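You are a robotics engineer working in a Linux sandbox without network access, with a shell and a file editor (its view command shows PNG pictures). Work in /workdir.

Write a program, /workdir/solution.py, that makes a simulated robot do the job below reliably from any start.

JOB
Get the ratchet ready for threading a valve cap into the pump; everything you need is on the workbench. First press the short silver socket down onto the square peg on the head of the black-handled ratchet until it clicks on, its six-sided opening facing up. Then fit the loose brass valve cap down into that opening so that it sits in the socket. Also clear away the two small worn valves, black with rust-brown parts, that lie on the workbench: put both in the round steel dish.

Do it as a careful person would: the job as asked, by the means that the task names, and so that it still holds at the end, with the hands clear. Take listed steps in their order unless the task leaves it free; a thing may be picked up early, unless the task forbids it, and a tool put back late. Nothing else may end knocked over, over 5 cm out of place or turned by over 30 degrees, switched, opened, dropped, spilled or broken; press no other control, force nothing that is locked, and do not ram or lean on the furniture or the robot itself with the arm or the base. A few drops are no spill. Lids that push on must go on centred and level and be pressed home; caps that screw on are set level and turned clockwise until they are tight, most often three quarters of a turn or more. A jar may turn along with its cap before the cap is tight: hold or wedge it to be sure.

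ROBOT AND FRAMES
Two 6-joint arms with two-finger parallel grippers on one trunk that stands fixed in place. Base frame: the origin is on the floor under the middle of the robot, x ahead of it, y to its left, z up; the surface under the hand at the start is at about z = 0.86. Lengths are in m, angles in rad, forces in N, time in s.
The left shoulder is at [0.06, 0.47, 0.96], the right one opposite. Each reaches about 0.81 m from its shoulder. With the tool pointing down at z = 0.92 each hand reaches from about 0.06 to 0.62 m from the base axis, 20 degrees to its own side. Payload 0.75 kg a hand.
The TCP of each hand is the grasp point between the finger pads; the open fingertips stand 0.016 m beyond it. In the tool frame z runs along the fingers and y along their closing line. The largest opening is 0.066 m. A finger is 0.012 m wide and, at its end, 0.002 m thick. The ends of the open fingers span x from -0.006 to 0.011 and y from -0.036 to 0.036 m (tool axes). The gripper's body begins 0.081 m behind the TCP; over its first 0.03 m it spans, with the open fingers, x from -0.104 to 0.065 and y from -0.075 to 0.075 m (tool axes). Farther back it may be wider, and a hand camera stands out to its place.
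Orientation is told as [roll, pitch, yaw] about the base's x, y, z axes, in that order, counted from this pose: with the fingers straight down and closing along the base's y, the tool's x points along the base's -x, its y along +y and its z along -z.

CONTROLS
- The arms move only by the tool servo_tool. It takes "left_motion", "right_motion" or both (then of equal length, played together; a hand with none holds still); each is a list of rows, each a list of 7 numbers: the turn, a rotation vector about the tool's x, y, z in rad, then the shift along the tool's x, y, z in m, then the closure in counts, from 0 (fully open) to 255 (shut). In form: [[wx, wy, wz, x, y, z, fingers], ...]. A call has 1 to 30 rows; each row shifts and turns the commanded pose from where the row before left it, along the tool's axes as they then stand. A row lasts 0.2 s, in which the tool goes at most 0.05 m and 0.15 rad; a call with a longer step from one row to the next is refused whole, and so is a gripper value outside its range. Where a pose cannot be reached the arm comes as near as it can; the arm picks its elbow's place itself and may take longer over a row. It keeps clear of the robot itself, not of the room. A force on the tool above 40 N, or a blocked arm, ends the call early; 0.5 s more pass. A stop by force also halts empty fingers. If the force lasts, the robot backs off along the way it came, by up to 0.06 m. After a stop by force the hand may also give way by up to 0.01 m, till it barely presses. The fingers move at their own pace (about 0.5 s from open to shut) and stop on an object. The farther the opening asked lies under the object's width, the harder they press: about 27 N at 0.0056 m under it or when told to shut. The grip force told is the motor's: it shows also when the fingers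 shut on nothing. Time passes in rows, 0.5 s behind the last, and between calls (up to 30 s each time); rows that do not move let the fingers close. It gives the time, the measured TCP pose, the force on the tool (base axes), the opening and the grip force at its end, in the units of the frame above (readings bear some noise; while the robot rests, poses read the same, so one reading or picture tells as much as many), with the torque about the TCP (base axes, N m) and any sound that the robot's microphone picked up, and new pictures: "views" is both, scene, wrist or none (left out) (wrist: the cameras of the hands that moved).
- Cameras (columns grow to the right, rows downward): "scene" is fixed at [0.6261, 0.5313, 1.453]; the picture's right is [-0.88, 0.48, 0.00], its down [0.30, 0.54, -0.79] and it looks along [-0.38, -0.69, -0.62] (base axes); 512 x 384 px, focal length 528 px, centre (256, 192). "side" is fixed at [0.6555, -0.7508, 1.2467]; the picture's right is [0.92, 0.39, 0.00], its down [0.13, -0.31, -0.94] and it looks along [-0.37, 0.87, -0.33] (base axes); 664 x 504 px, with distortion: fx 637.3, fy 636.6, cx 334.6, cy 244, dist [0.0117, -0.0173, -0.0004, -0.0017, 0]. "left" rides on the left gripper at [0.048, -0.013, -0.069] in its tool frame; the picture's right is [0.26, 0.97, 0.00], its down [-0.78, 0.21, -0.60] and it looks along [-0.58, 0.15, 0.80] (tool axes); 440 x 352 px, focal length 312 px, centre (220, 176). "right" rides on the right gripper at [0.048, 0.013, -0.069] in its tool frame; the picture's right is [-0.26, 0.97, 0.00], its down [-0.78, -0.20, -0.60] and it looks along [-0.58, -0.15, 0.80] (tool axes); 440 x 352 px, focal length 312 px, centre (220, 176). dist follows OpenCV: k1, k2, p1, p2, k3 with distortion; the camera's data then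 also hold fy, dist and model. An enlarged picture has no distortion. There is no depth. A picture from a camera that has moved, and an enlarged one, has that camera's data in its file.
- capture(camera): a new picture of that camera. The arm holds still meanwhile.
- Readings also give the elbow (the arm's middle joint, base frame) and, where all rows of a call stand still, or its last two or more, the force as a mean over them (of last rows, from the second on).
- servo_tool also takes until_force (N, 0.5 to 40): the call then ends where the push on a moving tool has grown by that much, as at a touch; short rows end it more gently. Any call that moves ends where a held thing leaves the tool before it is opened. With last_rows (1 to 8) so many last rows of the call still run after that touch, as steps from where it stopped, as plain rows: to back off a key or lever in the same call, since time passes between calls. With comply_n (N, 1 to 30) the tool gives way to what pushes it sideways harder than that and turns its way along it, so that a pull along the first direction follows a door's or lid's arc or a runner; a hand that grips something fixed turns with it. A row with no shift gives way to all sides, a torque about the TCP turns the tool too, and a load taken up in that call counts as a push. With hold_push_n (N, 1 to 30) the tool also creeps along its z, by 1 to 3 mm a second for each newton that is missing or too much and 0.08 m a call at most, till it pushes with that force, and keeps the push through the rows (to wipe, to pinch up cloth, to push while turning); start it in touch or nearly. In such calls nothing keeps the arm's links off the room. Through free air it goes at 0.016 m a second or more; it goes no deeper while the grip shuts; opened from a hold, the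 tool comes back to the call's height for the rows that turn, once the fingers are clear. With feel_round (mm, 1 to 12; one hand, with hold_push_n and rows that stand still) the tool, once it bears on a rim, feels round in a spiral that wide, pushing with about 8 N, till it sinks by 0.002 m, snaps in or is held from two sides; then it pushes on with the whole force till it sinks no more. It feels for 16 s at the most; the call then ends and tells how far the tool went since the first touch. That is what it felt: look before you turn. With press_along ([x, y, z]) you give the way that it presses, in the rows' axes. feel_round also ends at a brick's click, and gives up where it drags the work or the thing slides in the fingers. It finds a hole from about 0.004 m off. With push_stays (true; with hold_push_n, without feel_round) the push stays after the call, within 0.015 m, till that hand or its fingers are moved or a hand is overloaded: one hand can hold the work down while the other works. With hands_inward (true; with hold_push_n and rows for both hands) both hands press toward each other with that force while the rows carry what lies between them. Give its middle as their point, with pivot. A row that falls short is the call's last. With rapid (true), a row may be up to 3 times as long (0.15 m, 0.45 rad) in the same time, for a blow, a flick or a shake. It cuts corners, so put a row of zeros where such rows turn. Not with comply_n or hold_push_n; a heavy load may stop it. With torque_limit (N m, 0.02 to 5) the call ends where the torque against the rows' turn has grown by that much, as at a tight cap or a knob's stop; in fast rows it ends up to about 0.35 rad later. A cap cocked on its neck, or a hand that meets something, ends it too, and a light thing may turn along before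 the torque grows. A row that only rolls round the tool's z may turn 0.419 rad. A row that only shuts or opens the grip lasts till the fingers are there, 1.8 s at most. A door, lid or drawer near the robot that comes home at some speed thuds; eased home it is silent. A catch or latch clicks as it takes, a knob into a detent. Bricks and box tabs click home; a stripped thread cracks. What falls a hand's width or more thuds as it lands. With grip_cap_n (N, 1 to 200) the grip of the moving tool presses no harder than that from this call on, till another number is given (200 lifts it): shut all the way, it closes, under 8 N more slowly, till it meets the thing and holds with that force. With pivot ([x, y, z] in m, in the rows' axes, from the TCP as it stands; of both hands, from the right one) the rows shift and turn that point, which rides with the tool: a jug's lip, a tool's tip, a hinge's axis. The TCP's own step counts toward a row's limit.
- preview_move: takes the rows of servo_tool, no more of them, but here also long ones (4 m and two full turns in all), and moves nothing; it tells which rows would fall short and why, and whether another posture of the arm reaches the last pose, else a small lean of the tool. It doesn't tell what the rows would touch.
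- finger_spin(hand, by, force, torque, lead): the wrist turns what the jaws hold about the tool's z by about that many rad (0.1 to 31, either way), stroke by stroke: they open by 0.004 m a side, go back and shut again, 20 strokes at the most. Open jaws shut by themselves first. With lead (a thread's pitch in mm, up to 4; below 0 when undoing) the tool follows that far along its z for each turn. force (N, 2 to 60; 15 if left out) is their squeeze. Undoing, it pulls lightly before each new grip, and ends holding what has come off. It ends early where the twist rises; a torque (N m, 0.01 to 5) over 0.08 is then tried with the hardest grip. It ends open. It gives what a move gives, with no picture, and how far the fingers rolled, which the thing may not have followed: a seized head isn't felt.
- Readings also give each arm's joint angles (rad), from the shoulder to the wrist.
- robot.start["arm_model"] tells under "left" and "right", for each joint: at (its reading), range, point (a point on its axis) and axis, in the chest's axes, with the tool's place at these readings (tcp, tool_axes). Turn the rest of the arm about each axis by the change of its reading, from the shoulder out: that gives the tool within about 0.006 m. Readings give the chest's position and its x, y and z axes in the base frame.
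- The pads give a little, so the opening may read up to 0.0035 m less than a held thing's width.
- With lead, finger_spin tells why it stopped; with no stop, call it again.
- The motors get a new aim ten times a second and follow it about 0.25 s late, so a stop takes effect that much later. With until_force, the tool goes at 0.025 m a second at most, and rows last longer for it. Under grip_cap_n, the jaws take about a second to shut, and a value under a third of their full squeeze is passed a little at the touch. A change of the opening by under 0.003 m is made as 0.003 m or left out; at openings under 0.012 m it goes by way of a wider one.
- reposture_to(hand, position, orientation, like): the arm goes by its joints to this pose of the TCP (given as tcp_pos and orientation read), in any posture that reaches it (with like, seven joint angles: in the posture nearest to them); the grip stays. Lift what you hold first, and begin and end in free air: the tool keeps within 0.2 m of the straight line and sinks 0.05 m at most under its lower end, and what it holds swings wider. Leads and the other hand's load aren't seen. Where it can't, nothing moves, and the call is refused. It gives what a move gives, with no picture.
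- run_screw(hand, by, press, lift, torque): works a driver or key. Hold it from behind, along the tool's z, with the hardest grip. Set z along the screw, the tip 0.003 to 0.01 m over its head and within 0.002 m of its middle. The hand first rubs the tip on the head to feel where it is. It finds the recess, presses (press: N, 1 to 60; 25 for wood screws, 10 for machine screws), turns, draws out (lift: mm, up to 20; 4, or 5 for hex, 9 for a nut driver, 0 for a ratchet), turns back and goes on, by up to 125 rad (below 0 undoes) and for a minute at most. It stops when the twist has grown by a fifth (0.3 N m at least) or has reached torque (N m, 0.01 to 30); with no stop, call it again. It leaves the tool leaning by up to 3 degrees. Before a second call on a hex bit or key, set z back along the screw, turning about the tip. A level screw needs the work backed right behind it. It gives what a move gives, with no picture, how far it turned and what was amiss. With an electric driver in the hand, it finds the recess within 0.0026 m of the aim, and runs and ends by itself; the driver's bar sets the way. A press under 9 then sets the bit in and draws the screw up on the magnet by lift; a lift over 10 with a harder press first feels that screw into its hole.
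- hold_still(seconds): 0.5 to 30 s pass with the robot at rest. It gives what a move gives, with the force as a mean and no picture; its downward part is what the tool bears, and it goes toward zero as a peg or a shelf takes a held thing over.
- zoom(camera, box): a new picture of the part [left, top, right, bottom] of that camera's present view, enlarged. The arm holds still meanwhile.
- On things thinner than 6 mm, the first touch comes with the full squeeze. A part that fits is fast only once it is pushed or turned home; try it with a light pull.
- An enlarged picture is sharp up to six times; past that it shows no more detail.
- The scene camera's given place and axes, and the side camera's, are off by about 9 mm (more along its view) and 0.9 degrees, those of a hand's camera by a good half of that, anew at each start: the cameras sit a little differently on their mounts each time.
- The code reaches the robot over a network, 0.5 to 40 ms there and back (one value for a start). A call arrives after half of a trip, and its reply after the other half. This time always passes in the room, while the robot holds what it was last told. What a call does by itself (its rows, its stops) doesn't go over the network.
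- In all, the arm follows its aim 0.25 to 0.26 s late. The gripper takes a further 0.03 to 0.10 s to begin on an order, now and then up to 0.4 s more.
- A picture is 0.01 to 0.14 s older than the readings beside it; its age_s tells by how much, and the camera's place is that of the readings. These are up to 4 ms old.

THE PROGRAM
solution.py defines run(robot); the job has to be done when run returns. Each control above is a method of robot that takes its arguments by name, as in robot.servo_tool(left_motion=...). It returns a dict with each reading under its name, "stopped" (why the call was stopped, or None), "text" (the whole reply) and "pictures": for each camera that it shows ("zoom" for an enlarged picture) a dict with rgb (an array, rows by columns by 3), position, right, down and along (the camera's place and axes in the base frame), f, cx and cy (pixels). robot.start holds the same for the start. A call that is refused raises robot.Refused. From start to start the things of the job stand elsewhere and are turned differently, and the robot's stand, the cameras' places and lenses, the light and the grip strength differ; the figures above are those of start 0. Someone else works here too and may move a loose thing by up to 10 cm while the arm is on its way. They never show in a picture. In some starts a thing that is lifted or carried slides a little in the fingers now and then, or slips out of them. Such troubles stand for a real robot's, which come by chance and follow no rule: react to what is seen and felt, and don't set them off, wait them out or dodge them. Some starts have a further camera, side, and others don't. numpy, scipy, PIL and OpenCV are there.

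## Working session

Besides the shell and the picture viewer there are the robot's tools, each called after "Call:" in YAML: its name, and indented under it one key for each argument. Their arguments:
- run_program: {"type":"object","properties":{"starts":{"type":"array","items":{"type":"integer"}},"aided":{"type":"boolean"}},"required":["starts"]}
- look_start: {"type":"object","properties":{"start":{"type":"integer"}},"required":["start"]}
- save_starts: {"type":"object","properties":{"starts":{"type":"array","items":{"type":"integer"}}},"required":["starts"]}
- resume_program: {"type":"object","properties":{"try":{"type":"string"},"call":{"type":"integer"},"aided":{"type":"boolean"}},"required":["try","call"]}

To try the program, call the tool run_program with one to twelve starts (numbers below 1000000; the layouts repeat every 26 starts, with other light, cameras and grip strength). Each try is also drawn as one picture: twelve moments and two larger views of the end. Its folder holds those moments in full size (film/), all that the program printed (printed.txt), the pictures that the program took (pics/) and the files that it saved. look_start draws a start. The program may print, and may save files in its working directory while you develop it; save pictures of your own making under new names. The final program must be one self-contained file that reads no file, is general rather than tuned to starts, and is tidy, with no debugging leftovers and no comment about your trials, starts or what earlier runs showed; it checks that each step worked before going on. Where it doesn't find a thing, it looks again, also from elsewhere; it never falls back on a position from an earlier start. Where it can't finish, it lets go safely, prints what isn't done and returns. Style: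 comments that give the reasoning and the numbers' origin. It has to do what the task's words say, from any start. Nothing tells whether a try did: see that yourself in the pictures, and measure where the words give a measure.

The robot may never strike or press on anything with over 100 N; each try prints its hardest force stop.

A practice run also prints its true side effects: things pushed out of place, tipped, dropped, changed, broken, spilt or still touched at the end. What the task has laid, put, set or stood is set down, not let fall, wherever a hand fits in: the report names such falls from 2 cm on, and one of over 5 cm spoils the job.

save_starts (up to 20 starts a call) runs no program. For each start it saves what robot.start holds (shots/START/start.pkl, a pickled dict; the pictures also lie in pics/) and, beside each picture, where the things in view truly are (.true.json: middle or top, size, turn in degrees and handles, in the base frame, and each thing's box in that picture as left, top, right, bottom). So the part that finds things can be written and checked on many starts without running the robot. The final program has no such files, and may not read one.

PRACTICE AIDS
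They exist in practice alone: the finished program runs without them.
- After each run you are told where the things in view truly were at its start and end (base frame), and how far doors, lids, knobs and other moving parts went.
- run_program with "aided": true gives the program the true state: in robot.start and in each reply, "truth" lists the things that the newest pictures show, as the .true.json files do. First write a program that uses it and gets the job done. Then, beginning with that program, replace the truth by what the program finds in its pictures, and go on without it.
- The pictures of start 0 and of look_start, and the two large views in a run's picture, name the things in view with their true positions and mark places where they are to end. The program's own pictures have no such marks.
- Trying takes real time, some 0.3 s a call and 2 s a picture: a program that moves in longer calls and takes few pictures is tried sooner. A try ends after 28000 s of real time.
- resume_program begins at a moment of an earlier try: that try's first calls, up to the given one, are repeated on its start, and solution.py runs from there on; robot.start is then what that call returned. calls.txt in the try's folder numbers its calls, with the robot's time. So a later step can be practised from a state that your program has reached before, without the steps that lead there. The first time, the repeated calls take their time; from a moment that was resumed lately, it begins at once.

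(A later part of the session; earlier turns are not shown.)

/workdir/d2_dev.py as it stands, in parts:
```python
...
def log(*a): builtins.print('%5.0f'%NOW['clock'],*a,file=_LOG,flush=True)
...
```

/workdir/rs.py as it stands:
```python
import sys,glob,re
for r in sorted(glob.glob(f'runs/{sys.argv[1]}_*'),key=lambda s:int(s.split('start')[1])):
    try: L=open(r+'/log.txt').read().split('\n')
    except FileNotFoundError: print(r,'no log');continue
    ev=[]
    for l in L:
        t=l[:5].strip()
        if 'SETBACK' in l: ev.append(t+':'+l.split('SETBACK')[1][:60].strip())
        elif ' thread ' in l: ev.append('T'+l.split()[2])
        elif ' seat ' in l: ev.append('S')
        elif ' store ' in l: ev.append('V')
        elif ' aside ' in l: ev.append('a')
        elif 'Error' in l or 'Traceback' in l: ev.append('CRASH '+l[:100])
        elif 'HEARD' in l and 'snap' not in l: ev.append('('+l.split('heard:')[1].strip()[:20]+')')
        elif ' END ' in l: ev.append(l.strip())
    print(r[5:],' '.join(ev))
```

Call:
run_program:
  starts: [13,16,12,9,6,10]
  aided: true

```text
start 13: the program ran to its end; ended at 1099 s after 815 calls; force stops 0; side effects: ratchet tipped; ratchet was pushed out of place; picture: runs/033_start13/film.png
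truly, at the start (base frame, m): ratchet wrench drive middle [0.36, -0.008, 0.887], turned to -0.0 degrees (shut 0.0, open 360.0); brass valve cap middle [0.527, 0.161, 0.873], turned -147.0 degrees; wrench socket middle [0.431, 0.244, 0.876], turned 149.0 degrees; worn valve middle [0.363, -0.077, 0.869], turned 117.0 degrees; steel parts dish middle [0.371, -0.21, 0.881], turned 102.0 degrees; worn valve middle [0.457, 0.126, 0.869], turned 106.0 degrees; ratchet wrench reversing dial middle [0.36, -0.008, 0.863], turned to -0.0 degrees (shut 0.0, open 40.0); ratchet wrench middle [0.36, 0.103, 0.874], turned -90.0 degrees; wheel middle [0.593, -0.134, 0.962], turned to -0.0 degrees (shut 0.0, open 360.0); off button middle [0.616, -0.162, 1.194], slid to -0.0 (shut 0.0, open 0.004); on button middle [0.616, -0.162, 1.214], slid to -0.0 (shut 0.0, open 0.004); coupler sleeve middle [0.618, 0.168, 1.209], slid to -0.0 (shut 0.0, open 0.005); relief valve middle [0.68, 0.011, 1.144], turned 0.0 degrees; brass blanking plug middle [0.685, 0.033, 1.208], turned 0.0 degrees
truly, at the end (base frame, m): ratchet wrench drive middle [0.31, -0.075, 0.876], turned to 1.1 degrees (shut 0.0, open 360.0); brass valve cap middle [-0.072, -0.172, 0.059], turned -166.0 degrees; wrench socket middle [0.299, -0.075, 0.875], turned 89.0 degrees; worn valve middle [0.392, -0.185, 0.883], turned 27.0 degrees; steel parts dish middle [0.371, -0.21, 0.881], turned 102.0 degrees; worn valve middle [0.301, -0.051, 0.868], turned 82.0 degrees; ratchet wrench reversing dial middle [0.334, -0.075, 0.876], turned to 0.0 degrees (shut 0.0, open 40.0); ratchet wrench middle [0.325, 0.036, 0.875], turned -91.0 degrees; flat screwdriver middle [0.552, 0.417, 0.87], turned 1.0 degrees; off button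 middle [0.616, -0.162, 1.194], slid to -0.0 (shut 0.0, open 0.004); on button middle [0.616, -0.162, 1.214], slid to -0.0 (shut 0.0, open 0.004); coupler sleeve middle [0.618, 0.168, 1.209], slid to -0.0 (shut 0.0, open 0.005); torque setting grip middle [0.449, 0.509, 0.874], turned to 0.0 degrees (shut 0.0, open 300.0); wheel middle [0.593, -0.134, 0.962], turned to -0.0 degrees (shut 0.0, open 360.0); warning tag middle [0.689, -0.306, 1.099], turned to -0.0 degrees (shut 0.0, open 80.0)
truly, parts that move: ratchet wrench drive turns from 0 (shut) to 360 (open) degrees: -0 at the start, -0.1 to 2.1 on the way, 1.1 at the end; ratchet wrench reversing dial turns from 0 (shut) to 40 (open) degrees: -0 at the start, -0 to 0.3 on the way, 0 at the end; wheel turns from 0 (shut) to 360 (open) degrees: -0 at the start, -0 to -0 on the way, -0 at the end; off button slides from 0 (shut) to 4 (open) mm: -0 at the start, -0 to -0 on the way, -0 at the end; on button slides from 0 (shut) to 4 (open) mm: -0 at the start, -0 to -0 on the way, -0 at the end; coupler sleeve slides from 0 (shut) to 5 (open) mm: -0 at the start, -0 to -0 on the way, -0 at the end; warning tag turns from 0 (shut) to 80 (open) degrees: -0 at the start, -0 to -0 on the way, -0 at the end; pressure knob turns from 0 (shut) to 330 (open) degrees: 0 at the start, 0 to 0 on the way, 0 at the end
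Looking again: stopped in row 3 (left hand): the held thing left the tool; the commanded pose is now the measured one.
Looking again: stopped in row 3 (left hand): the held thing left the tool; the commanded pose is now the measured one.
Looking again: the cap does not go into the socket.
Looking again: the valve is not where it was.
Looking again: the valve is not where it was.
Looking again: no loose valve is to be seen.
Looking again: no loose valve is to be seen.
Looking again: no loose valve is to be seen.
Looking again: no loose valve is to be seen.
Looking again: no loose valve is to be seen.
Looking again: the head of the ratchet cannot be made out.
Looking again: the head of the ratchet cannot be made out.
Looking again: no loose cap is to be seen.
Looking again: no loose cap is to be seen.
Looking again: no loose cap is to be seen.
Looking again: no loose cap is to be seen.
Looking again: no loose cap is to be seen.
Not done: the cap is not in the socket.
Not done: only 1 of the two valves seen in the dish.

start 16: the program ran to its end; ended at 686 s after 551 calls; force stops 1, the hardest at 40 N; side effects: none; picture: runs/033_start16/film.png
truly, at the start (base frame, m): ratchet wrench drive middle [0.31, -0.008, 0.887], turned to -0.0 degrees (shut 0.0, open 360.0); brass valve cap middle [0.399, 0.227, 0.873], turned 101.0 degrees; wrench socket middle [0.442, 0.043, 0.876], turned 62.0 degrees; worn valve middle [0.304, -0.082, 0.869], turned 170.0 degrees; steel parts dish middle [0.426, -0.219, 0.881], turned -5.0 degrees; worn valve middle [0.362, 0.006, 0.869], turned 140.0 degrees; ratchet wrench middle [0.31, 0.103, 0.874], turned -90.0 degrees; ratchet wrench reversing dial middle [0.31, -0.008, 0.863], turned to -0.0 degrees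 (shut 0.0, open 40.0); wheel middle [0.543, -0.134, 0.962], turned to -0.0 degrees (shut 0.0, open 360.0); off button middle [0.566, -0.162, 1.194], slid to -0.0 (shut 0.0, open 0.004); coupler sleeve middle [0.568, 0.168, 1.209], slid to -0.0 (shut 0.0, open 0.005); on button middle [0.566, -0.162, 1.214], slid to -0.0 (shut 0.0, open 0.004); brass blanking plug middle [0.635, 0.033, 1.208], turned 0.0 degrees; pressure knob middle [0.639, 0.168, 1.279], turned to 0.0 degrees (shut 0.0, open 330.0); flat screwdriver middle [0.502, 0.418, 0.87], turned 1.0 degrees
truly, at the end (base frame, m): ratchet wrench drive middle [0.282, -0.024, 0.887], turned to 0.3 degrees (shut 0.0, open 360.0); brass valve cap middle [0.284, -0.025, 0.91], turned -20.0 degrees; wrench socket middle [0.282, -0.024, 0.898], turned 91.0 degrees; worn valve middle [0.45, -0.19, 0.883], turned 143.0 degrees; steel parts dish middle [0.426, -0.219, 0.881], turned -5.0 degrees; worn valve middle [0.419, -0.242, 0.883], turned 108.0 degrees; ratchet wrench middle [0.294, 0.086, 0.874], turned -96.0 degrees; off button middle [0.566, -0.162, 1.194], slid to -0.0 (shut 0.0, open 0.004); on button middle [0.566, -0.162, 1.214], slid to -0.0 (shut 0.0, open 0.004); coupler sleeve middle [0.568, 0.168, 1.209], slid to -0.0 (shut 0.0, open 0.005); flat screwdriver middle [0.502, 0.418, 0.87], turned 1.0 degrees; wheel middle [0.543, -0.134, 0.962], turned to -0.0 degrees (shut 0.0, open 360.0); torque setting grip middle [0.398, 0.509, 0.874], turned to 0.0 degrees (shut 0.0, open 300.0); ratchet wrench reversing dial middle [0.282, -0.024, 0.863], turned to 0.8 degrees (shut 0.0, open 40.0); long-nose pliers middle [0.403, 0.587, 0.866], turned 8.0 degrees; pressure knob middle [0.639, 0.168, 1.279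], turned to 0.0 degrees (shut 0.0, open 330.0)
truly, parts that move: ratchet wrench drive turns from 0 (shut) to 360 (open) degrees: -0 at the start, -0.1 to 0.5 on the way, 0.3 at the end; ratchet wrench reversing dial turns from 0 (shut) to 40 (open) degrees: -0 at the start, -0 to 7.8 on the way, 0.8 at the end; wheel turns from 0 (shut) to 360 (open) degrees: -0 at the start, -0 to -0 on the way, -0 at the end; off button slides from 0 (shut) to 4 (open) mm: -0 at the start, -0 to -0 on the way, -0 at the end; coupler sleeve slides from 0 (shut) to 5 (open) mm: -0 at the start, -0 to -0 on the way, -0 at the end; on button slides from 0 (shut) to 4 (open) mm: -0 at the start, -0 to -0 on the way, -0 at the end; pressure knob turns from 0 (shut) to 330 (open) degrees: 0 at the start, 0 to 0 on the way, 0 at the end; torque setting grip turns from 0 (shut) to 300 (open) degrees: 0 at the start, 0 to 0 on the way, 0 at the end
Looking again: stopped in row 1 (left hand): the force on the tool passed its limit at 40 N (the readings are from after the stop); the commanded pose is now the measured one.
Looking again: the head of the ratchet cannot be made out.
Looking again: the peg is not where it was.
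Looking again: the head of the ratchet cannot be made out.
Done: the socket has clicked on, the cap sits in it, and both valves are in the dish.

start 12: the program ran to its end; ended at 698 s after 557 calls; force stops 0; side effects: none; picture: runs/033_start12/film.png
truly, at the start (base frame, m): ratchet wrench drive middle [0.31, -0.008, 0.887], turned to -0.0 degrees (shut 0.0, open 360.0); brass valve cap middle [0.385, 0.221, 0.873], turned -74.0 degrees; wrench socket middle [0.456, 0.062, 0.876], turned 134.0 degrees; worn valve middle [0.373, -0.088, 0.869], turned -151.0 degrees; steel parts dish middle [0.398, -0.243, 0.881], turned 163.0 degrees; worn valve middle [0.434, -0.048, 0.869], turned -35.0 degrees; ratchet wrench middle [0.31, 0.103, 0.874], turned -90.0 degrees; wheel middle [0.543, -0.134, 0.962], turned to -0.0 degrees (shut 0.0, open 360.0); off button middle [0.566, -0.162, 1.194], slid to -0.0 (shut 0.0, open 0.004); on button middle [0.566, -0.162, 1.214], slid to -0.0 (shut 0.0, open 0.004); relief valve middle [0.63, 0.011, 1.144], turned 0.0 degrees; brass blanking plug middle [0.635, 0.033, 1.208], turned 0.0 degrees; flat screwdriver middle [0.502, 0.418, 0.87], turned 1.0 degrees; warning tag middle [0.639, -0.305, 1.099], turned to -0.0 degrees (shut 0.0, open 80.0)
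truly, at the end (base frame, m): ratchet wrench drive middle [0.321, -0.016, 0.887], turned to -0.1 degrees (shut 0.0, open 360.0); brass valve cap middle [0.323, -0.015, 0.91], turned -142.0 degrees; wrench socket middle [0.321, -0.016, 0.898], turned 96.0 degrees; worn valve middle [0.413, -0.225, 0.883], turned -155.0 degrees; steel parts dish middle [0.398, -0.243, 0.881], turned 163.0 degrees; worn valve middle [0.39, -0.266, 0.883], turned -35.0 degrees; ratchet wrench middle [0.316, 0.095, 0.874], turned -88.0 degrees; off button middle [0.566, -0.162, 1.194], slid to -0.0 (shut 0.0, open 0.004); on button middle [0.566, -0.162, 1.214], slid to -0.0 (shut 0.0, open 0.004); wheel middle [0.543, -0.134, 0.962], turned to -0.0 degrees (shut 0.0, open 360.0); torque setting grip middle [0.398, 0.509, 0.874], turned to 0.0 degrees (shut 0.0, open 300.0); warning tag middle [0.639, -0.305, 1.099], turned to -0.0 degrees (shut 0.0, open 80.0); long-nose pliers middle [0.403, 0.587, 0.866], turned 8.0 degrees; pliers handle middle [0.378, 0.62, 0.866], turned to 16.0 degrees (shut 0.0, open 24.0)
truly, parts that move: ratchet wrench drive turns from 0 (shut) to 360 (open) degrees: -0 at the start, -0.2 to -0 on the way, -0.1 at the end; wheel turns from 0 (shut) to 360 (open) degrees: -0 at the start, -0 to -0 on the way, -0 at the end; off button slides from 0 (shut) to 4 (open) mm: -0 at the start, -0 to -0 on the way, -0 at the end; on button slides from 0 (shut) to 4 (open) mm: -0 at the start, -0 to -0 on the way, -0 at the end; warning tag turns from 0 (shut) to 80 (open) degrees: -0 at the start, -0 to -0 on the way, -0 at the end; torque setting grip turns from 0 (shut) to 300 (open) degrees: 0 at the start, 0 to 0 on the way, 0 at the end; pliers handle turns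 from 0 (shut) to 24 (open) degrees: 16 at the start, 16 to 16 on the way, 16 at the end; ratchet wrench reversing dial turns from 0 (shut) to 40 (open) degrees: -0 at the start, -0 to 0.9 on the way, 0.4 at the end
Looking again: stopped in row 1 (left hand): the held thing left the tool; the commanded pose is now the measured one.
Looking again: stopped in row 1 (left hand): the held thing left the tool; the commanded pose is now the measured one.
Looking again: stopped in row 3 (left hand): the held thing left the tool; the commanded pose is now the measured one.
While letting go: stopped in row 1 (left hand): the held thing left the tool; the commanded pose is now the measured one.
Looking again: no loose socket is to be seen.
Done: the socket has clicked on, the cap sits in it, and both valves are in the dish.

start 9: the program ran to its end; ended at 766 s after 604 calls; force stops 0; side effects: socket tipped; picture: runs/033_start9/film.png
truly, at the start (base frame, m): ratchet wrench drive middle [0.31, -0.008, 0.887], turned to -0.0 degrees (shut 0.0, open 360.0); brass valve cap middle [0.377, 0.239, 0.873], turned 103.0 degrees; wrench socket middle [0.444, 0.261, 0.876], turned -19.0 degrees; worn valve middle [0.351, -0.058, 0.869], turned 100.0 degrees; steel parts dish middle [0.363, -0.315, 0.881], turned 36.0 degrees; worn valve middle [0.352, 0.006, 0.869], turned 0.0 degrees; ratchet wrench reversing dial middle [0.31, -0.008, 0.863], turned to -0.0 degrees (shut 0.0, open 40.0); ratchet wrench middle [0.31, 0.103, 0.874], turned -90.0 degrees; coupler sleeve middle [0.568, 0.168, 1.209], slid to -0.0 (shut 0.0, open 0.005); flat screwdriver middle [0.502, 0.417, 0.87], turned 1.0 degrees; wheel middle [0.543, -0.134, 0.962], turned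 to -0.0 degrees (shut 0.0, open 360.0); off button middle [0.566, -0.162, 1.194], slid to -0.0 (shut 0.0, open 0.004); on button middle [0.566, -0.162, 1.214], slid to -0.0 (shut 0.0, open 0.004); torque setting grip middle [0.399, 0.509, 0.874], turned to 0.0 degrees (shut 0.0, open 300.0); pressure knob middle [0.639, 0.168, 1.279], turned to 0.0 degrees (shut 0.0, open 330.0); relief valve middle [0.63, 0.011, 1.144], turned 0.0 degrees
truly, at the end (base frame, m): ratchet wrench drive middle [0.325, -0.033, 0.887], turned to 0.3 degrees (shut 0.0, open 360.0); brass valve cap middle [0.377, 0.239, 0.873], turned 103.0 degrees; wrench socket middle [0.354, -0.182, 0.874], turned -32.0 degrees; worn valve middle [0.374, -0.296, 0.883], turned 7.0 degrees; steel parts dish middle [0.363, -0.315, 0.881], turned 36.0 degrees; worn valve middle [0.345, -0.334, 0.883], turned 75.0 degrees; ratchet wrench middle [0.315, 0.078, 0.874], turned -85.0 degrees; coupler sleeve middle [0.568, 0.168, 1.209], slid to -0.0 (shut 0.0, open 0.005); off button middle [0.566, -0.162, 1.194], slid to -0.0 (shut 0.0, open 0.004); on button middle [0.566, -0.162, 1.214], slid to -0.0 (shut 0.0, open 0.004); flat screwdriver middle [0.502, 0.417, 0.87], turned 1.0 degrees; wheel middle [0.543, -0.134, 0.962], turned to -0.0 degrees (shut 0.0, open 360.0); torque setting grip middle [0.399, 0.509, 0.874], turned to 0.0 degrees (shut 0.0, open 300.0); ratchet wrench reversing dial middle [0.325, -0.033, 0.863], turned to 40.0 degrees (shut 0.0, open 40.0); warning tag middle [0.639, -0.306, 1.099], turned to -0.0 degrees (shut 0.0, open 80.0); long-nose pliers middle [0.403, 0.587, 0.866], turned 8.0 degrees
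truly, parts that move: ratchet wrench drive turns from 0 (shut) to 360 (open) degrees: -0 at the start, -0.1 to 1.3 on the way, 0.3 at the end; ratchet wrench reversing dial turns from 0 (shut) to 40 (open) degrees: -0 at the start, -0 to 40 on the way, 40 at the end; coupler sleeve slides from 0 (shut) to 5 (open) mm: -0 at the start, -0 to -0 on the way, -0 at the end; wheel turns from 0 (shut) to 360 (open) degrees: -0 at the start, -0 to -0 on the way, -0 at the end; off button slides from 0 (shut) to 4 (open) mm: -0 at the start, -0 to -0 on the way, -0 at the end; on button slides from 0 (shut) to 4 (open) mm: -0 at the start, -0 to -0 on the way, -0 at the end; torque setting grip turns from 0 (shut) to 300 (open) degrees: 0 at the start, 0 to 0 on the way, 0 at the end; pressure knob turns from 0 (shut) to 330 (open) degrees: 0 at the start, 0 to 0 on the way, 0 at the end
Looking again: the socket does not go onto the peg.
Looking again: the socket has turned too far in the fingers.
Looking again: stopped in row 3 (right hand): the held thing left the tool; the commanded pose is now the measured one.
Looking again: a pose is out of reach.
Looking again: a pose is out of reach.
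Looking again: a pose is out of reach.
Looking again: the socket is not where it was.
Looking again: no loose valve is to be seen.
Not done: the socket is not on the ratchet, and so the cap is not in it.

start 6: the program ran to its end; ended at 747 s after 573 calls; force stops 0; side effects: none; picture: runs/033_start6/film.png
truly, at the start (base frame, m): ratchet wrench drive middle [0.31, -0.008, 0.887], turned to -0.0 degrees (shut 0.0, open 360.0); brass valve cap middle [0.462, 0.072, 0.873], turned -1.0 degrees; wrench socket middle [0.372, 0.15, 0.876], turned -34.0 degrees; worn valve middle [0.297, -0.097, 0.869], turned 167.0 degrees; steel parts dish middle [0.326, -0.227, 0.881], turned 146.0 degrees; worn valve middle [0.46, 0.137, 0.869], turned -102.0 degrees; ratchet wrench reversing dial middle [0.31, -0.008, 0.863], turned to -0.0 degrees (shut 0.0, open 40.0); ratchet wrench middle [0.31, 0.103, 0.874], turned -90.0 degrees; wheel middle [0.543, -0.134, 0.962], turned to -0.0 degrees (shut 0.0, open 360.0); off button middle [0.566, -0.162, 1.194], slid to -0.0 (shut 0.0, open 0.004); on button middle [0.566, -0.162, 1.214], slid to -0.0 (shut 0.0, open 0.004); coupler sleeve middle [0.568, 0.168, 1.209], slid to -0.0 (shut 0.0, open 0.005); relief valve middle [0.63, 0.011, 1.144], turned 0.0 degrees; brass blanking plug middle [0.635, 0.033, 1.208], turned 0.0 degrees; pressure knob middle [0.639, 0.168, 1.279], turned to 0.0 degrees (shut 0.0, open 330.0); warning tag middle [0.639, -0.306, 1.099], turned to -0.0 degrees (shut 0.0, open 80.0)
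truly, at the end (base frame, m): ratchet wrench drive middle [0.311, -0.008, 0.887], turned to 0.3 degrees (shut 0.0, open 360.0); brass valve cap middle [0.312, -0.007, 0.91], turned 8.0 degrees; wrench socket middle [0.311, -0.008, 0.898], turned -173.0 degrees; worn valve middle [0.342, -0.207, 0.883], turned 166.0 degrees; steel parts dish middle [0.326, -0.227, 0.881], turned 146.0 degrees; worn valve middle [0.316, -0.251, 0.883], turned -92.0 degrees; ratchet wrench middle [0.31, 0.103, 0.874], turned -90.0 degrees; off button middle [0.566, -0.162, 1.194], slid to -0.0 (shut 0.0, open 0.004); on button middle [0.566, -0.162, 1.214], slid to -0.0 (shut 0.0, open 0.004); coupler sleeve middle [0.568, 0.168, 1.209], slid to -0.0 (shut 0.0, open 0.005); flat screwdriver middle [0.502, 0.417, 0.87], turned 1.0 degrees; wheel middle [0.543, -0.134, 0.962], turned to -0.0 degrees (shut 0.0, open 360.0); torque setting grip middle [0.399, 0.509, 0.874], turned to 0.0 degrees (shut 0.0, open 300.0); warning tag middle [0.639, -0.306, 1.099], turned to -0.0 degrees (shut 0.0, open 80.0); ratchet wrench reversing dial middle [0.311, -0.008, 0.863], turned to 0.2 degrees (shut 0.0, open 40.0); long-nose pliers middle [0.403, 0.587, 0.866], turned 8.0 degrees
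truly, parts that move: ratchet wrench drive turns from 0 (shut) to 360 (open) degrees: -0 at the start, -0 to 0.4 on the way, 0.3 at the end; ratchet wrench reversing dial turns from 0 (shut) to 40 (open) degrees: -0 at the start, -0 to 0.3 on the way, 0.2 at the end; wheel turns from 0 (shut) to 360 (open) degrees: -0 at the start, -0 to -0 on the way, -0 at the end; off button slides from 0 (shut) to 4 (open) mm: -0 at the start, -0 to -0 on the way, -0 at the end; on button slides from 0 (shut) to 4 (open) mm: -0 at the start, -0 to -0 on the way, -0 at the end; coupler sleeve slides from 0 (shut) to 5 (open) mm: -0 at the start, -0 to -0 on the way, -0 at the end; pressure knob turns from 0 (shut) to 330 (open) degrees: 0 at the start, 0 to 0 on the way, 0 at the end; warning tag turns from 0 (shut) to 80 (open) degrees: -0 at the start, -0 to -0 on the way, -0 at the end
Looking again: the socket is not where it was.
Looking again: the socket has turned too far in the fingers.
Looking again: stopped in row 7 (left hand): the held thing left the tool; the commanded pose is now the measured one.
Looking again: the head of the ratchet cannot be made out.
Looking again: the socket has turned too far in the fingers.
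Looking again: the valve is not where it was.
Done: the socket has clicked on, the cap sits in it, and both valves are in the dish.

start 10: the program ran to its end; ended at 288 s after 241 calls; force stops 0; side effects: none; picture: runs/033_start10/film.png
truly, at the start (base frame, m): ratchet wrench drive middle [0.36, -0.008, 0.887], turned to -0.0 degrees (shut 0.0, open 360.0); brass valve cap middle [0.462, 0.153, 0.873], turned -117.0 degrees; wrench socket middle [0.465, 0.257, 0.876], turned -17.0 degrees; worn valve middle [0.404, -0.031, 0.869], turned 98.0 degrees; steel parts dish middle [0.349, -0.284, 0.881], turned 73.0 degrees; worn valve middle [0.467, 0.111, 0.869], turned 93.0 degrees; ratchet wrench middle [0.36, 0.103, 0.874], turned -90.0 degrees; wheel middle [0.593, -0.134, 0.962], turned to -0.0 degrees (shut 0.0, open 360.0); off button middle [0.616, -0.162, 1.194], slid to -0.0 (shut 0.0, open 0.004); on button middle [0.616, -0.162, 1.214], slid to -0.0 (shut 0.0, open 0.004); coupler sleeve middle [0.618, 0.168, 1.209], slid to -0.0 (shut 0.0, open 0.005); relief valve middle [0.68, 0.011, 1.144], turned 0.0 degrees; flat screwdriver middle [0.552, 0.418, 0.87], turned 1.0 degrees; brass blanking plug middle [0.685, 0.033, 1.208], turned 0.0 degrees
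truly, at the end (base frame, m): ratchet wrench drive middle [0.36, -0.008, 0.887], turned to -0.1 degrees (shut 0.0, open 360.0); brass valve cap middle [0.362, -0.009, 0.91], turned -142.0 degrees; wrench socket middle [0.36, -0.008, 0.898], turned -84.0 degrees; worn valve middle [0.364, -0.264, 0.883], turned 176.0 degrees; steel parts dish middle [0.349, -0.284, 0.881], turned 73.0 degrees; worn valve middle [0.336, -0.309, 0.883], turned 73.0 degrees; ratchet wrench middle [0.36, 0.103, 0.874], turned -90.0 degrees; off button middle [0.616, -0.162, 1.194], slid to -0.0 (shut 0.0, open 0.004); coupler sleeve middle [0.618, 0.168, 1.209], slid to -0.0 (shut 0.0, open 0.005); on button middle [0.616, -0.162, 1.214], slid to -0.0 (shut 0.0, open 0.004); wheel middle [0.593, -0.134, 0.962], turned to -0.0 degrees (shut 0.0, open 360.0); warning tag middle [0.689, -0.305, 1.099], turned to -0.0 degrees (shut 0.0, open 80.0)
truly, parts that move: ratchet wrench drive turns from 0 (shut) to 360 (open) degrees: -0 at the start, -0.1 to 0.1 on the way, -0.1 at the end; wheel turns from 0 (shut) to 360 (open) degrees: -0 at the start, -0 to -0 on the way, -0 at the end; off button slides from 0 (shut) to 4 (open) mm: -0 at the start, -0 to -0 on the way, -0 at the end; on button slides from 0 (shut) to 4 (open) mm: -0 at the start, -0 to -0 on the way, -0 at the end; coupler sleeve slides from 0 (shut) to 5 (open) mm: -0 at the start, -0 to -0 on the way, -0 at the end; warning tag turns from 0 (shut) to 80 (open) degrees: -0 at the start, -0 to -0 on the way, -0 at the end; pressure knob turns from 0 (shut) to 330 (open) degrees: 0 at the start, 0 to 0 on the way, 0 at the end; torque setting grip turns from 0 (shut) to 300 (open) degrees: 0 at the start, 0 to 0 on the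 way, 0 at the end
Done: the socket has clicked on, the cap sits in it, and both valves are in the dish.
```

```bash
cd /workdir && python3 rs.py 033 | cut -c1-420; cat > lg.sh <<'EOF'
#!/bin/bash
# run from to
awk -v a=$2 -v b=$3 '$1>=a && $1<=b' runs/${1/_/_start}/log.txt | grep -vE "locate dish|calib" | sed -E 's/ +/ /g; s/off true/off/; s/\. / /g; s/\.\]/]/g' | cut -c1-${4:-170}
EOF
chmod +x lg.sh; ./lg.sh 033_9 20 175
```

```text
033_start6 55:the socket is not where it was 108:the socket has turned too far in the fingers a T0 188:stopped in row 7 (left hand): the held thing left the tool; 244:the head of the ratchet cannot be made out a 352:the socket has turned too far in the fingers a T0 S S 569:the valve is not where it was V a V 747 END cpu 72
033_start9 T0 T1 T2 T3 184:the socket does not go onto the peg a T0 (click) T1 T2 353:the socket has turned too far in the fingers a T0 415:stopped in row 3 (right hand): the held thing left the tool a 492:a pose is out of reach 529:a pose is out of reach 569:a pose is out of reach 615:the socket is not where it was V 682:no loose valve is to be seen V 766 END cpu 89
033_start10 T0 S V a V 288 END cpu 17
033_start12 T0 68:stopped in row 1 (left hand): the held thing left the tool; a T0 159:stopped in row 1 (left hand): the held thing left the tool; a 217:stopped in row 3 (left hand): the held thing left the tool; a 310:no loose socket is to be seen a T0 T1 T2 T3 S V V 698 END cpu 44
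033_start13 T0 74:stopped in row 3 (left hand): the held thing left the tool; T0 S 192:stopped in row 3 (left hand): the held thing left the tool; a S S S 348:the cap does not go into the socket a S a (thud) (thud) 498:the valve is not where it was V 585:the valve is not where it was 621:no loose valve is to be seen 652:no loose valve is to be seen 684:no loose valve is to be seen 715:no loose valve is to be seen 747
033_start16 T0 104:stopped in row 1 (left hand): the force on the tool passed a 174:the head of the ratchet cannot be made out T0 T1 T2 352:the peg is not where it was a 415:the head of the ratchet cannot be made out T0 S V V 686 END cpu 59
 25 survey ratchet(306,-29,0 t0 y90 s0.68) dish(370,-315,1 t1 y1 s0.86) valve(347,-96,0 t0 y0 s1.00) valve(349,-24,0 t0 y0 s1.00) socket(440,238,0 t0 y0 s1.00) socket(432
 25 inspect [305.5 -29.2 875 ] [right yaw 60 lean 17 cost 0.0]
 30 #6 locate peg(310,-7,-6 t1 y15 s0.72) d [ 4.8 22 -6.3] | off [ 0 1 -6] tilt None
 30 inspect [440.1 237.9 860 ] [left yaw -45 lean 17 cost 0.1]
 37 notice cap(383,232,0 t0 y0 s0.75) socket(461,246,0 t0 y0 s1.00)
 37 #7 identify socket(452,252,7 t0 y33 s0.35) d [-8.8 6.2 7.2] | off [ 8 -9 7] tilt 0
 37 inspect [395.3 242.8 860 ] [left yaw -30 lean 17 cost 0.0]
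 40 notice cap(378,230,0 t0 y0 s0.84) cap(401,220,0 t0 y0 s0.81) socket(460,250,0 t0 y0 s0.50)
 40 inspect [460.7 246 860 ] [left yaw 75 lean 6 cost 3.9]
 46 notice cap(379,224,0 t0 y0 s0.38) socket(446,372,0 t0 y0 s0.26) socket(442,251,0 t0 y0 s1.00)
 46 #9 identify socket(441,251,-1 t1 y43 s0.44) d [-1.4 0.4 -1.2] | off [-3 -9 -1] tilt 0
 46 votes [ 0 0 3.2 13.8 1.4 0 ]
 46 fetch socket(441,251,-1 t1 y43 s0.44) direct [left yaw 0 lean 15 cost 0.3] detour [left yaw 0 lean 15 cost 4.3]
 52 #10 locate socket(444,254,3 t3 y42 s0.45) d [3.4 2.4 4.4] | off [-0 -6 3] tilt 0
 56 #11 locate socket(444,256,3 t3 y42 s0.50) d [ 0.4 2 -0.2] | off [ 0 -4 3] tilt 0
 59 opening 0.0307
 61 #12 load socket(444,255,15 t4 y42 s0.41) d [-0.4 -0.6 0.6] | off [-0 -4 4] tilt 1
 61 thread 0 [left yaw -57 lean 13 cost 0.0]
 72 #13 load socket(246,-8,46 t20 y-12 s0.66) d [ 0.9 -0.4 -0.2] | off [-7 -7 6] tilt 21
 72 #13 locate peg(301,-16,3 t2 y6 s0.56) d [-9.7 -8.9 9.5] | off [-9 -7 3] tilt None
 75 #14 load socket(261,-8,44 t20 y-22 s0.71) d [0.1 0.1 0.1] | off [-5 -7 9] tilt 20
 75 #14 locate peg(302,-16,8 t2 y7 s0.67) d [1.7 0 4.5] | off [-7 -7 8] tilt None
 77 #15 load socket(320,20,43 t19 y-22 s0.67) d [-0.3 0.1 0 ] | off [-4 -7 10] tilt 18
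 77 #15 locate peg(309,-18,10 t2 y6 s0.00) d [ 8.6 -1.9 7 ] | off [-0 -9 10] tilt None
 79 #16 load socket(300,-9,46 t20 y-22 s0.66) d [ 0.2 0 -0.5] | off [-4 -7 10] tilt 19
 79 #16 trim peg(304,-16,10 t2 y7 s0.00) d [ 2.8 -0.1 5 ] | off [-5 -7 10] tilt None
 84 hover -4.4 1.6 2.3 | true -7 0 -2 tilt 26 yaw 12 ERR peg (3.1 1.8 6.2) (1.7 0.7 1.6) (3.1 1.8 6.2) (2.4 1.3 3.9) final (2.4 1.3 3.9)
 87 slid 4.7 -1.4 3.5 | true -3 -0 -0 tilt 26 yaw 11
 92 righted 6.7 -3.5 3.0 | true -2 -0 -0 tilt 6 yaw 14
 95 #17 load socket(307,-23,47 t8 y-8 s0.59) d [ 1.6 -1.6 0.7] | off [ -3 -10 9] tilt 5
 95 thread 1 [left yaw -83 lean 10 cost 0.2]
 102 #18 load socket(239,5,56 t20 y-23 s0.71) d [-0.2 -0.3 -0.8] | off [-6 -9 9] tilt 19
 102 #18 locate peg(307,-25,7 t2 y9 s0.66) d [ 5.6 -9 1.1] | off [ -4 -11 6] tilt None
 104 #19 load socket(266,-14,49 t21 y-19 s0.71) d [ 0.6 -0.1 0.1] | off [-5 -8 9] tilt 20
 104 #19 locate peg(306,-24,8 t3 y10 s0.68) d [-0.8 1.2 1 ] | off [ -5 -10 8] tilt None
 107 #20 load socket(329,0,49 t20 y-19 s0.64) d [-0.3 0.4 0.1] | off [-4 -8 10] tilt 19
 107 #20 locate peg(308,-24,12 t3 y9 s0.70) d [1.3 1 5.4] | off [ -3 -10 12] tilt None
 109 #21 load socket(303,-18,52 t21 y-19 s0.69) d [-0.2 -0.1 0.1] | off [-4 -8 10] tilt 20
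 109 #21 trim peg(307,-24,10 t3 y9 s0.54) d [-0.4 -0.6 -0.2] | off [ -5 -10 10] tilt None
 113 hover -4.6 -1.3 2.4 | true -3 -2 -1 tilt 19 yaw 1 ERR peg (-1.9 0.8 5.9) (-0.4 0.2 4.8) (-2.2 -1.0 0.5) (-1.3 -0.4 2.7) final (-1.4 0.3 2.9)
 117 slid 3.3 0.3 3.2 | true -0 -0 -1 tilt 19 yaw -0
 122 righted 5.0 -2.9 1.1 | true -0 -2 1 tilt 1 yaw 1
 125 #22 load socket(309,-26,49 t3 y-21 s0.59) d [ 0.1 1.4 -2.2] | off [ -3 -10 9] tilt 2
 125 thread 2 [left yaw -21 lean 10 cost 0.6]
 130 #23 load socket(258,-51,61 t21 y40 s0.65) d [-0.2 -0.3 -0.2] | off [-5 -5 7] tilt 20
 130 #23 locate peg(306,-23,2 t3 y9 s0.69) d [-1.3 1 -7.2] | off [-8 -7 2] tilt None
 132 #24 load socket(276,-42,45 t20 y40 s0.63) d [-0.5 0.1 0.1] | off [-5 -5 7] tilt 20
 132 #24 locate peg(308,-23,2 t4 y10 s0.62) d [ 2.7 0.7 -0.7] | off [-4 -7 2] tilt None
 135 #25 load socket(301,18,45 t21 y41 s0.64) d [ 0.8 -0.8 -0.2] | off [-4 -6 7] tilt 20
 135 #25 locate peg(308,-23,9 t3 y9 s0.69) d [2.7 0.2 6.3] | off [-5 -7 9] tilt None
 137 #26 load socket(304,-17,48 t19 y40 s0.61) d [-0.4 0.4 0.1] | off [-4 -5 7] tilt 18
 137 #26 trim peg(308,-24,6 t3 y9 s0.43) d [ 0.1 -1 1 ] | off [-5 -8 6] tilt None
 138 hover -4.4 0.3 2.5 | true -3 -0 0 tilt 19 yaw -28 ERR peg (0.9 2.1 4.9) (-1.6 -0.2 5.5) (-0.8 0.8 -1.5) (-1.2 0.3 2.0) final (-1.2 0.3 2.0)
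 142 slid 2.2 -1.9 2.4 | true -3 -1 0 tilt 19 yaw -29
 147 righted 4.4 -3.9 1.2 | true -3 -1 1 tilt 1 yaw -31
 150 #27 load socket(311,-27,48 t4 y38 s0.57) d [0 0 0] | off [-2 -7 6] tilt 1
 150 thread 3 [left yaw -51 lean 11 cost 0.1]
 153 #28 load socket(248,-28,58 t20 y11 s0.57) d [ 0.4 -0.4 -0 ] | off [-5 -7 8] tilt 20
 153 #28 locate peg(310,-29,5 t3 y10 s0.66) d [ 1.8 -6.3 -0.6] | off [-6 -8 4] tilt None
 156 #29 load socket(272,-34,48 t20 y13 s0.53) d [0.2 0.1 0.2] | off [-5 -7 8] tilt 19
 156 #29 locate peg(314,-31,3 t3 y10 s0.49) d [ 4.3 -1.3 -1.9] | off [ -2 -10 3] tilt None
 162 #30 load socket(321,9,48 t20 y13 s0.57) d [-0.3 0.2 0 ] | off [-3 -6 9] tilt 19
 162 #30 locate peg(313,-30,11 t3 y10 s0.71) d [ 3.2 -1 6.1] | off [-3 -9 10] tilt None
 164 #31 load socket(310,-25,50 t21 y12 s0.53) d [-0.3 -0 0.1] | off [-4 -6 9] tilt 20
 164 #31 trim peg(313,-31,7 t3 y10 s0.57) d [-0.9 -0.3 0.2] | off [-4 -9 7] tilt None
 173 hover -5.0 0.5 2.1 | true -3 0 -1 tilt 19 yaw 28 ERR peg (0.9 0.9 4.9) (-3.0 -0.4 6.8) (-1.8 -0.0 -1.2) (-2.4 -0.2 2.8) final (-1.9 0.5 2.7)
```

```bash
cd /workdir && for r in runs/033_*; do echo "== $r"; grep -E "hover|slid|righted| head | down |SETBACK" $r/log.txt | sed -E 's/ +/ /g; s/off true/off/; s/ERR [a-z]+ \([^)]*\)//; s/socket\([^s]*s/s/' | grep -v "no loose"| cut -c1-150 | head -24; done
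```

```text
== runs/033_start10
 80 hover -5.3 -1.5 2.1 | true -6 -1 3 tilt 20 yaw -0  (1.2 0.4 -0.8) (0.1 -1.3 -2.3) (0.6 -0.5 -1.5) final (0.8 -0.1 -1.3)
 84 slid 1.2 0.6 -2.9 | true 0 -0 -2 tilt 20 yaw -0
 89 righted 2.1 0.5 -9.2 | true -0 -0 -7 tilt 0 yaw 0
 90 #16 head s0.39) d [ 1.8 -8.2 7.7] | off [ -0. -17. 6.] tilt 0
 136 hover 0.7 0.5 2.1 | true 1 1 3 tilt 1 yaw 1  (0.1 -0.2 -0.9) (-0.9 -0.8 -0.1) (-0.4 -0.5 -0.5) final (-0.4 -0.4 -0.4)
 142 down 0.4 2.8 -16.4 | true 1 2 -16 tilt 1 yaw 1
== runs/033_start12
 68 SETBACK stopped in row 1 (left hand): the held thing left the tool; the commanded pose is now the measured one
 159 SETBACK stopped in row 1 (left hand): the held thing left the tool; the commanded pose is now the measured one
 217 SETBACK stopped in row 3 (left hand): the held thing left the tool; the commanded pose is now the measured one
 444 hover -4.6 0.8 1.6 | true -5 -0 1 tilt 22 yaw -2  (2.1 1.6 3.2) (-0.7 0.9 -2.5) (0.7 1.2 0.3) final (0.7 0.9 0.1)
 448 slid 3.6 1.2 -0.7 | true -3 0 -2 tilt 27 yaw -18
 453 righted 6.0 1.2 -2.0 | true -2 -0 1 tilt 6 yaw -16
 476 hover -4.2 0.4 3.2 | true -4 1 3 tilt 21 yaw 30  (0.1 0.1 2.1) (-1.1 -0.6 -2.7) (-0.5 -0.2 -0.3) final (-0.5 -0.2 -0.3)
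 480 slid 2.9 0.3 -0.4 | true -1 0 0 tilt 21 yaw 30
 484 righted 5.0 0.0 -2.9 | true -1 0 1 tilt 1 yaw 28
 501 hover -4.8 0.5 2.5 | true -5 -1 2 tilt 20 yaw -29  (-0.6 0.7 3.2) (-0.4 0.2 -4.0) (-0.5 0.4 -0.4) final (-0.1 1.5 -0.0)
 505 slid 3.2 0.6 0.2 | true -2 -0 0 tilt 20 yaw -30
 509 righted 5.4 0.7 -2.4 | true -1 -1 1 tilt 1 yaw -31
 526 hover -4.2 0.4 3.4 | true -5 1 3 tilt 22 yaw -5  (3.6 -0.3 1.9) (-0.2 -1.4 -2.2) (1.7 -0.8 -0.2) final (0.9 -0.5 -0.1)
 530 slid 3.1 0.6 -0.9 | true -0 -1 -1 tilt 22 yaw -5
 534 righted 5.6 1.0 -3.7 | true -0 -0 -0 tilt 2 yaw -4
 536 #93 head s0.36) d [2. 0.7 2. ] | off [ 1. -8. 1.] tilt 2
 596 hover 0.2 0.1 3.0 | true 1 -1 4 tilt 3 yaw 0  (1.2 1.1 0.6) (-1.6 0.2 -1.6) (-0.2 0.6 -0.5) final (-0.5 1.3 -0.5)
 602 down -1.0 3.2 -16.7 | true -1 2 -17 tilt 4 yaw 0
== runs/033_start13
 74 SETBACK stopped in row 3 (left hand): the held thing left the tool; the commanded pose is now the measured one
 150 hover -4.3 0.6 1.7 | true -6 1 2 tilt 21 yaw 0  (0.2 1.4 -2.7) (4.3 -2.9 1.0) (2.2 -0.7 -0.9) final (1.5 -0.5 -0.7)
 154 slid 2.4 -0.1 -2.9 | true -0 0 -2 tilt 20 yaw 0
 158 righted 3.2 3.6 -8.9 | true -0 0 -4 tilt 0 yaw 2
 159 #28 head s0.33) d [ 1. -4.8 6. ] | off [ 1. -11. 1.] tilt 0
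 192 SETBACK stopped in row 3 (left hand): the held thing left the tool; the commanded pose is now the measured one
 299 hover 0.5 -0.8 2.1 | true 1 -1 2 tilt 1 yaw 0  (-2.2 -0.2 -0.9) (0.6 -0.1 3.1) (-0.8 -0.1 1.1) final (-0.9 -0.3 0.6)
 302 down 3.4 2.4 -6.1 | true 3 4 -6 tilt 1 yaw 0
 322 hover 1.0 1.0 3.3 | true 1 2 4 tilt 1 yaw 0  (-1.5 -1.1 -2.3) (0.9 -0.4 2.5) (-0.3 -0.7 0.1) final (-0.1 -0.9 -0.2)
 326 down -0.2 6.9 -6.5 | true -1 5 -7 tilt 2 yaw 0
 341 hover -0.5 -0.8 2.6 | true 0 -0 3 tilt 0 yaw 0  (-1.9 -0.4 -1.8) (1.1 -0.3 2.0) (-0.4 -0.3 0.1) final (-0.5 -0.8 0.1)
 344 down -1.1 4.2 -6.5 | true -2 5 -6 tilt 1 yaw 0
 348 SETBACK the cap does not go into the socket
 429 hover -1.2 0.0 2.9 | true -1 -0 4 tilt 2 yaw 0  (2.7 -0.3 -2.7) (0.4 0.2 0.1) (1.5 -0.1 -1.3) final (0.3 0.2 -0.6)
 435 down 2.0 0.1 -16.5 | true 2 -0 -16 tilt 3 yaw -2
 498 SETBACK the valve is not where it was
 585 SETBACK the valve is not where it was
 775 SETBACK the head of the ratchet cannot be made out
 828 SETBACK the head of the ratchet cannot be made out
== runs/033_start16
 87 hover -3.7 1.0 3.5 | true -6 -2 -1 tilt 19 yaw 0  (3.8 3.8 4.8) (0.9 2.8 3.3) (2.3 3.3 4.0) final (2.3 3.3 4.0)
 91 slid 4.1 0.3 4.2 | true -2 -2 1 tilt 20 yaw -0
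 95 righted 8.0 3.9 -0.4 | true -0 -4 1 tilt 1 yaw -0
 96 #18 head s0.30) d [ 3.4 -2.6 6.6] | off [ 7. -10. 5.] tilt 1
 104 SETBACK stopped in row 1 (left hand): the force on the tool passed its limit at 40 N (the readings are from after the stop); the commanded pose i
 174 SETBACK the head of the ratchet cannot be made out
 266 hover -4.1 1.7 4.3 | true -4 -1 -1 tilt 19 yaw -2  (0.4 3.7 6.0) (0.3 1.6 3.5) (0.4 2.6 4.8) final (0.4 2.6 4.8)
 270 slid 4.0 -1.2 4.7 | true -1 -2 0 tilt 18 yaw -3
 275 righted 7.3 1.8 0.9 | true 1 -4 1 tilt 2 yaw -3
 276 #48 head s0.00) d [ 8.5 -3.1 11.1] | off [13. -8. 8.] tilt 2
 320 hover -6.4 1.4 3.6 | true 10 30 -2 tilt 18 yaw 15  (-15.9 -29.0 5.2) (-15.9 -29.0 5.2) (-15.9 -29.0 5.2) final (-15.9 -29.0 5.2)
 324 slid 3.7 0.1 -4.0 | true 20 30 -10 tilt 18 yaw 15
 329 righted 4.6 -1.6 -10.6 | true 23 26 -13 tilt 3 yaw 12
 330 #55 head s0.27) d [ 0.5 -5.5 4.4] | off [ -1. -11. -4.] tilt 3
 352 SETBACK the peg is not where it was
 415 SETBACK the head of the ratchet cannot be made out
 502 hover -4.2 1.0 2.6 | true -4 1 3 tilt 19 yaw -1  (1.3 4.4 3.4) (1.7 2.2 2.5) (1.5 3.3 2.9) final (0.1 -0.1 -0.9)
 506 slid 2.6 -0.3 -2.6 | true 0 0 -2 tilt 18 yaw -1
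 511 righted 3.8 2.3 -6.8 | true 1 -1 -2 tilt 2 yaw 1
 512 #87 head s0.36) d [ 2.8 -0.4 3.7] | off [ 8. -7. 2.] tilt 2
 574 hover -0.7 0.9 2.5 | true -1 2 3 tilt 1 yaw 9  (-2.4 -1.9 -2.7) (3.4 -0.6 3.6) (0.5 -1.2 0.5) final (0.2 -1.2 0.0)
 579 down 1.7 0.8 -13.2 | true 0 3 -14 tilt 2 yaw 9
== runs/033_start6
 55 SETBACK the socket is not where it was
 108 SETBACK the socket has turned too far in the fingers
 188 SETBACK stopped in row 7 (left hand): the held thing left the tool; the commanded pose is now the measured one
 244 SETBACK the head of the ratchet cannot be made out
 352 SETBACK the socket has turned too far in the fingers
 452 hover -4.4 -1.0 3.0 | true -4 -1 2 tilt 20 yaw 2  (-0.2 -0.2 -0.1) (3.0 -0.2 0.6) (1.4 -0.2 0.2) final (-0.0 0.1 0.6)
 456 slid 2.7 -0.1 -0.8 | true 0 -0 -2 tilt 20 yaw 2
 461 righted 2.7 -1.1 -5.9 | true 1 -1 -8 tilt 1 yaw 0
 462 #78 head s0.30) d [-1.1 -4.2 4.9] | off [ 3. -1. 1.] tilt 1
 516 hover 3.0 -0.9 1.6 | true -1 -3 3 tilt 4 yaw 3  (4.5 2.3 -5.1) (3.5 1.9 3.4) (4.0 2.1 -0.9) final (4.0 2.1 -0.9)
 520 down 1.7 3.1 -8.5 | true -5 2 -6 tilt 2 yaw 3
 542 hover -1.0 2.4 3.8 | true -2 3 4 tilt 2 yaw 2  (-0.7 -1.1 -0.9) (2.7 0.3 2.1) (1.0 -0.4 0.6) final (0.8 -0.2 0.3)
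 548 down 1.6 0.7 -16.0 | true -0 1 -16 tilt 2 yaw 1
 569 SETBACK the valve is not where it was
== runs/033_start9
 84 hover -4.4 1.6 2.3 | true -7 0 -2 tilt 26 yaw 12  (1.7 0.7 1.6) (3.1 1.8 6.2) (2.4 1.3 3.9) final (2.4 1.3 3.9)
 87 slid 4.7 -1.4 3.5 | true -3 -0 -0 tilt 26 yaw 11
 92 righted 6.7 -3.5 3.0 | true -2 -0 -0 tilt 6 yaw 14
 113 hover -4.6 -1.3 2.4 | true -3 -2 -1 tilt 19 yaw 1  (-0.4 0.2 4.8) (-2.2 -1.0 0.5) (-1.3 -0.4 2.7) final (-1.4 0.3 2.9)
 117 slid 3.3 0.3 3.2 | true -0 -0 -1 tilt 19 yaw -0
 122 righted 5.0 -2.9 1.1 | true -0 -2 1 tilt 1 yaw 1
 138 hover -4.4 0.3 2.5 | true -3 -0 0 tilt 19 yaw -28  (-1.6 -0.2 5.5) (-0.8 0.8 -1.5) (-1.2 0.3 2.0) final (-1.2 0.3 2.0)
 142 slid 2.2 -1.9 2.4 | true -3 -1 0 tilt 19 yaw -29
 147 righted 4.4 -3.9 1.2 | true -3 -1 1 tilt 1 yaw -31
 173 hover -5.0 0.5 2.1 | true -3 0 -1 tilt 19 yaw 28  (-3.0 -0.4 6.8) (-1.8 -0.0 -1.2) (-2.4 -0.2 2.8) final (-1.9 0.5 2.7)
 177 slid 3.3 -3.5 2.2 | true -2 -0 1 tilt 20 yaw 27
 181 righted 5.8 -5.3 1.0 | true -2 -1 1 tilt 1 yaw 28
 184 SETBACK the socket does not go onto the peg
 281 hover -4.0 -0.5 2.6 | true -5 -1 0 tilt 21 yaw 7  (0.5 -0.7 7.1) (2.0 0.2 1.7) (1.3 -0.2 4.4) final (0.9 0.8 2.1)
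 285 slid 5.1 -2.4 2.2 | true 0 -3 -0 tilt 15 yaw 10
 289 righted 6.0 -3.6 2.4 | true -0 -1 1 tilt 6 yaw 9
 317 hover -4.1 1.6 3.2 | true -4 0 2 tilt 21 yaw -8  (2.0 0.9 3.7) (-2.3 1.5 -1.3) (-0.2 1.2 1.2) final (-0.2 1.1 0.8)
 321 slid 2.7 -1.6 1.2 | true -3 -1 -1 tilt 20 yaw -8
 326 righted 6.5 -4.5 1.6 | true -2 -1 1 tilt 1 yaw -7
 341 hover -4.3 -0.8 2.7 | true -4 -1 1 tilt 20 yaw -30  (0.5 0.8 3.2) (-1.8 -1.1 -2.5) (-0.7 -0.1 0.3) final (-0.1 0.7 1.3)
 345 slid 3.3 -2.4 0.7 | true 2 -3 0 tilt 13 yaw 44
 350 righted 6.1 -4.2 0.2 | true 1 -3 1 tilt 12 yaw 41
 353 SETBACK the socket has turned too far in the fingers
 415 SETBACK stopped in row 3 (right hand): the held thing left the tool; the commanded pose is now the measured one
```

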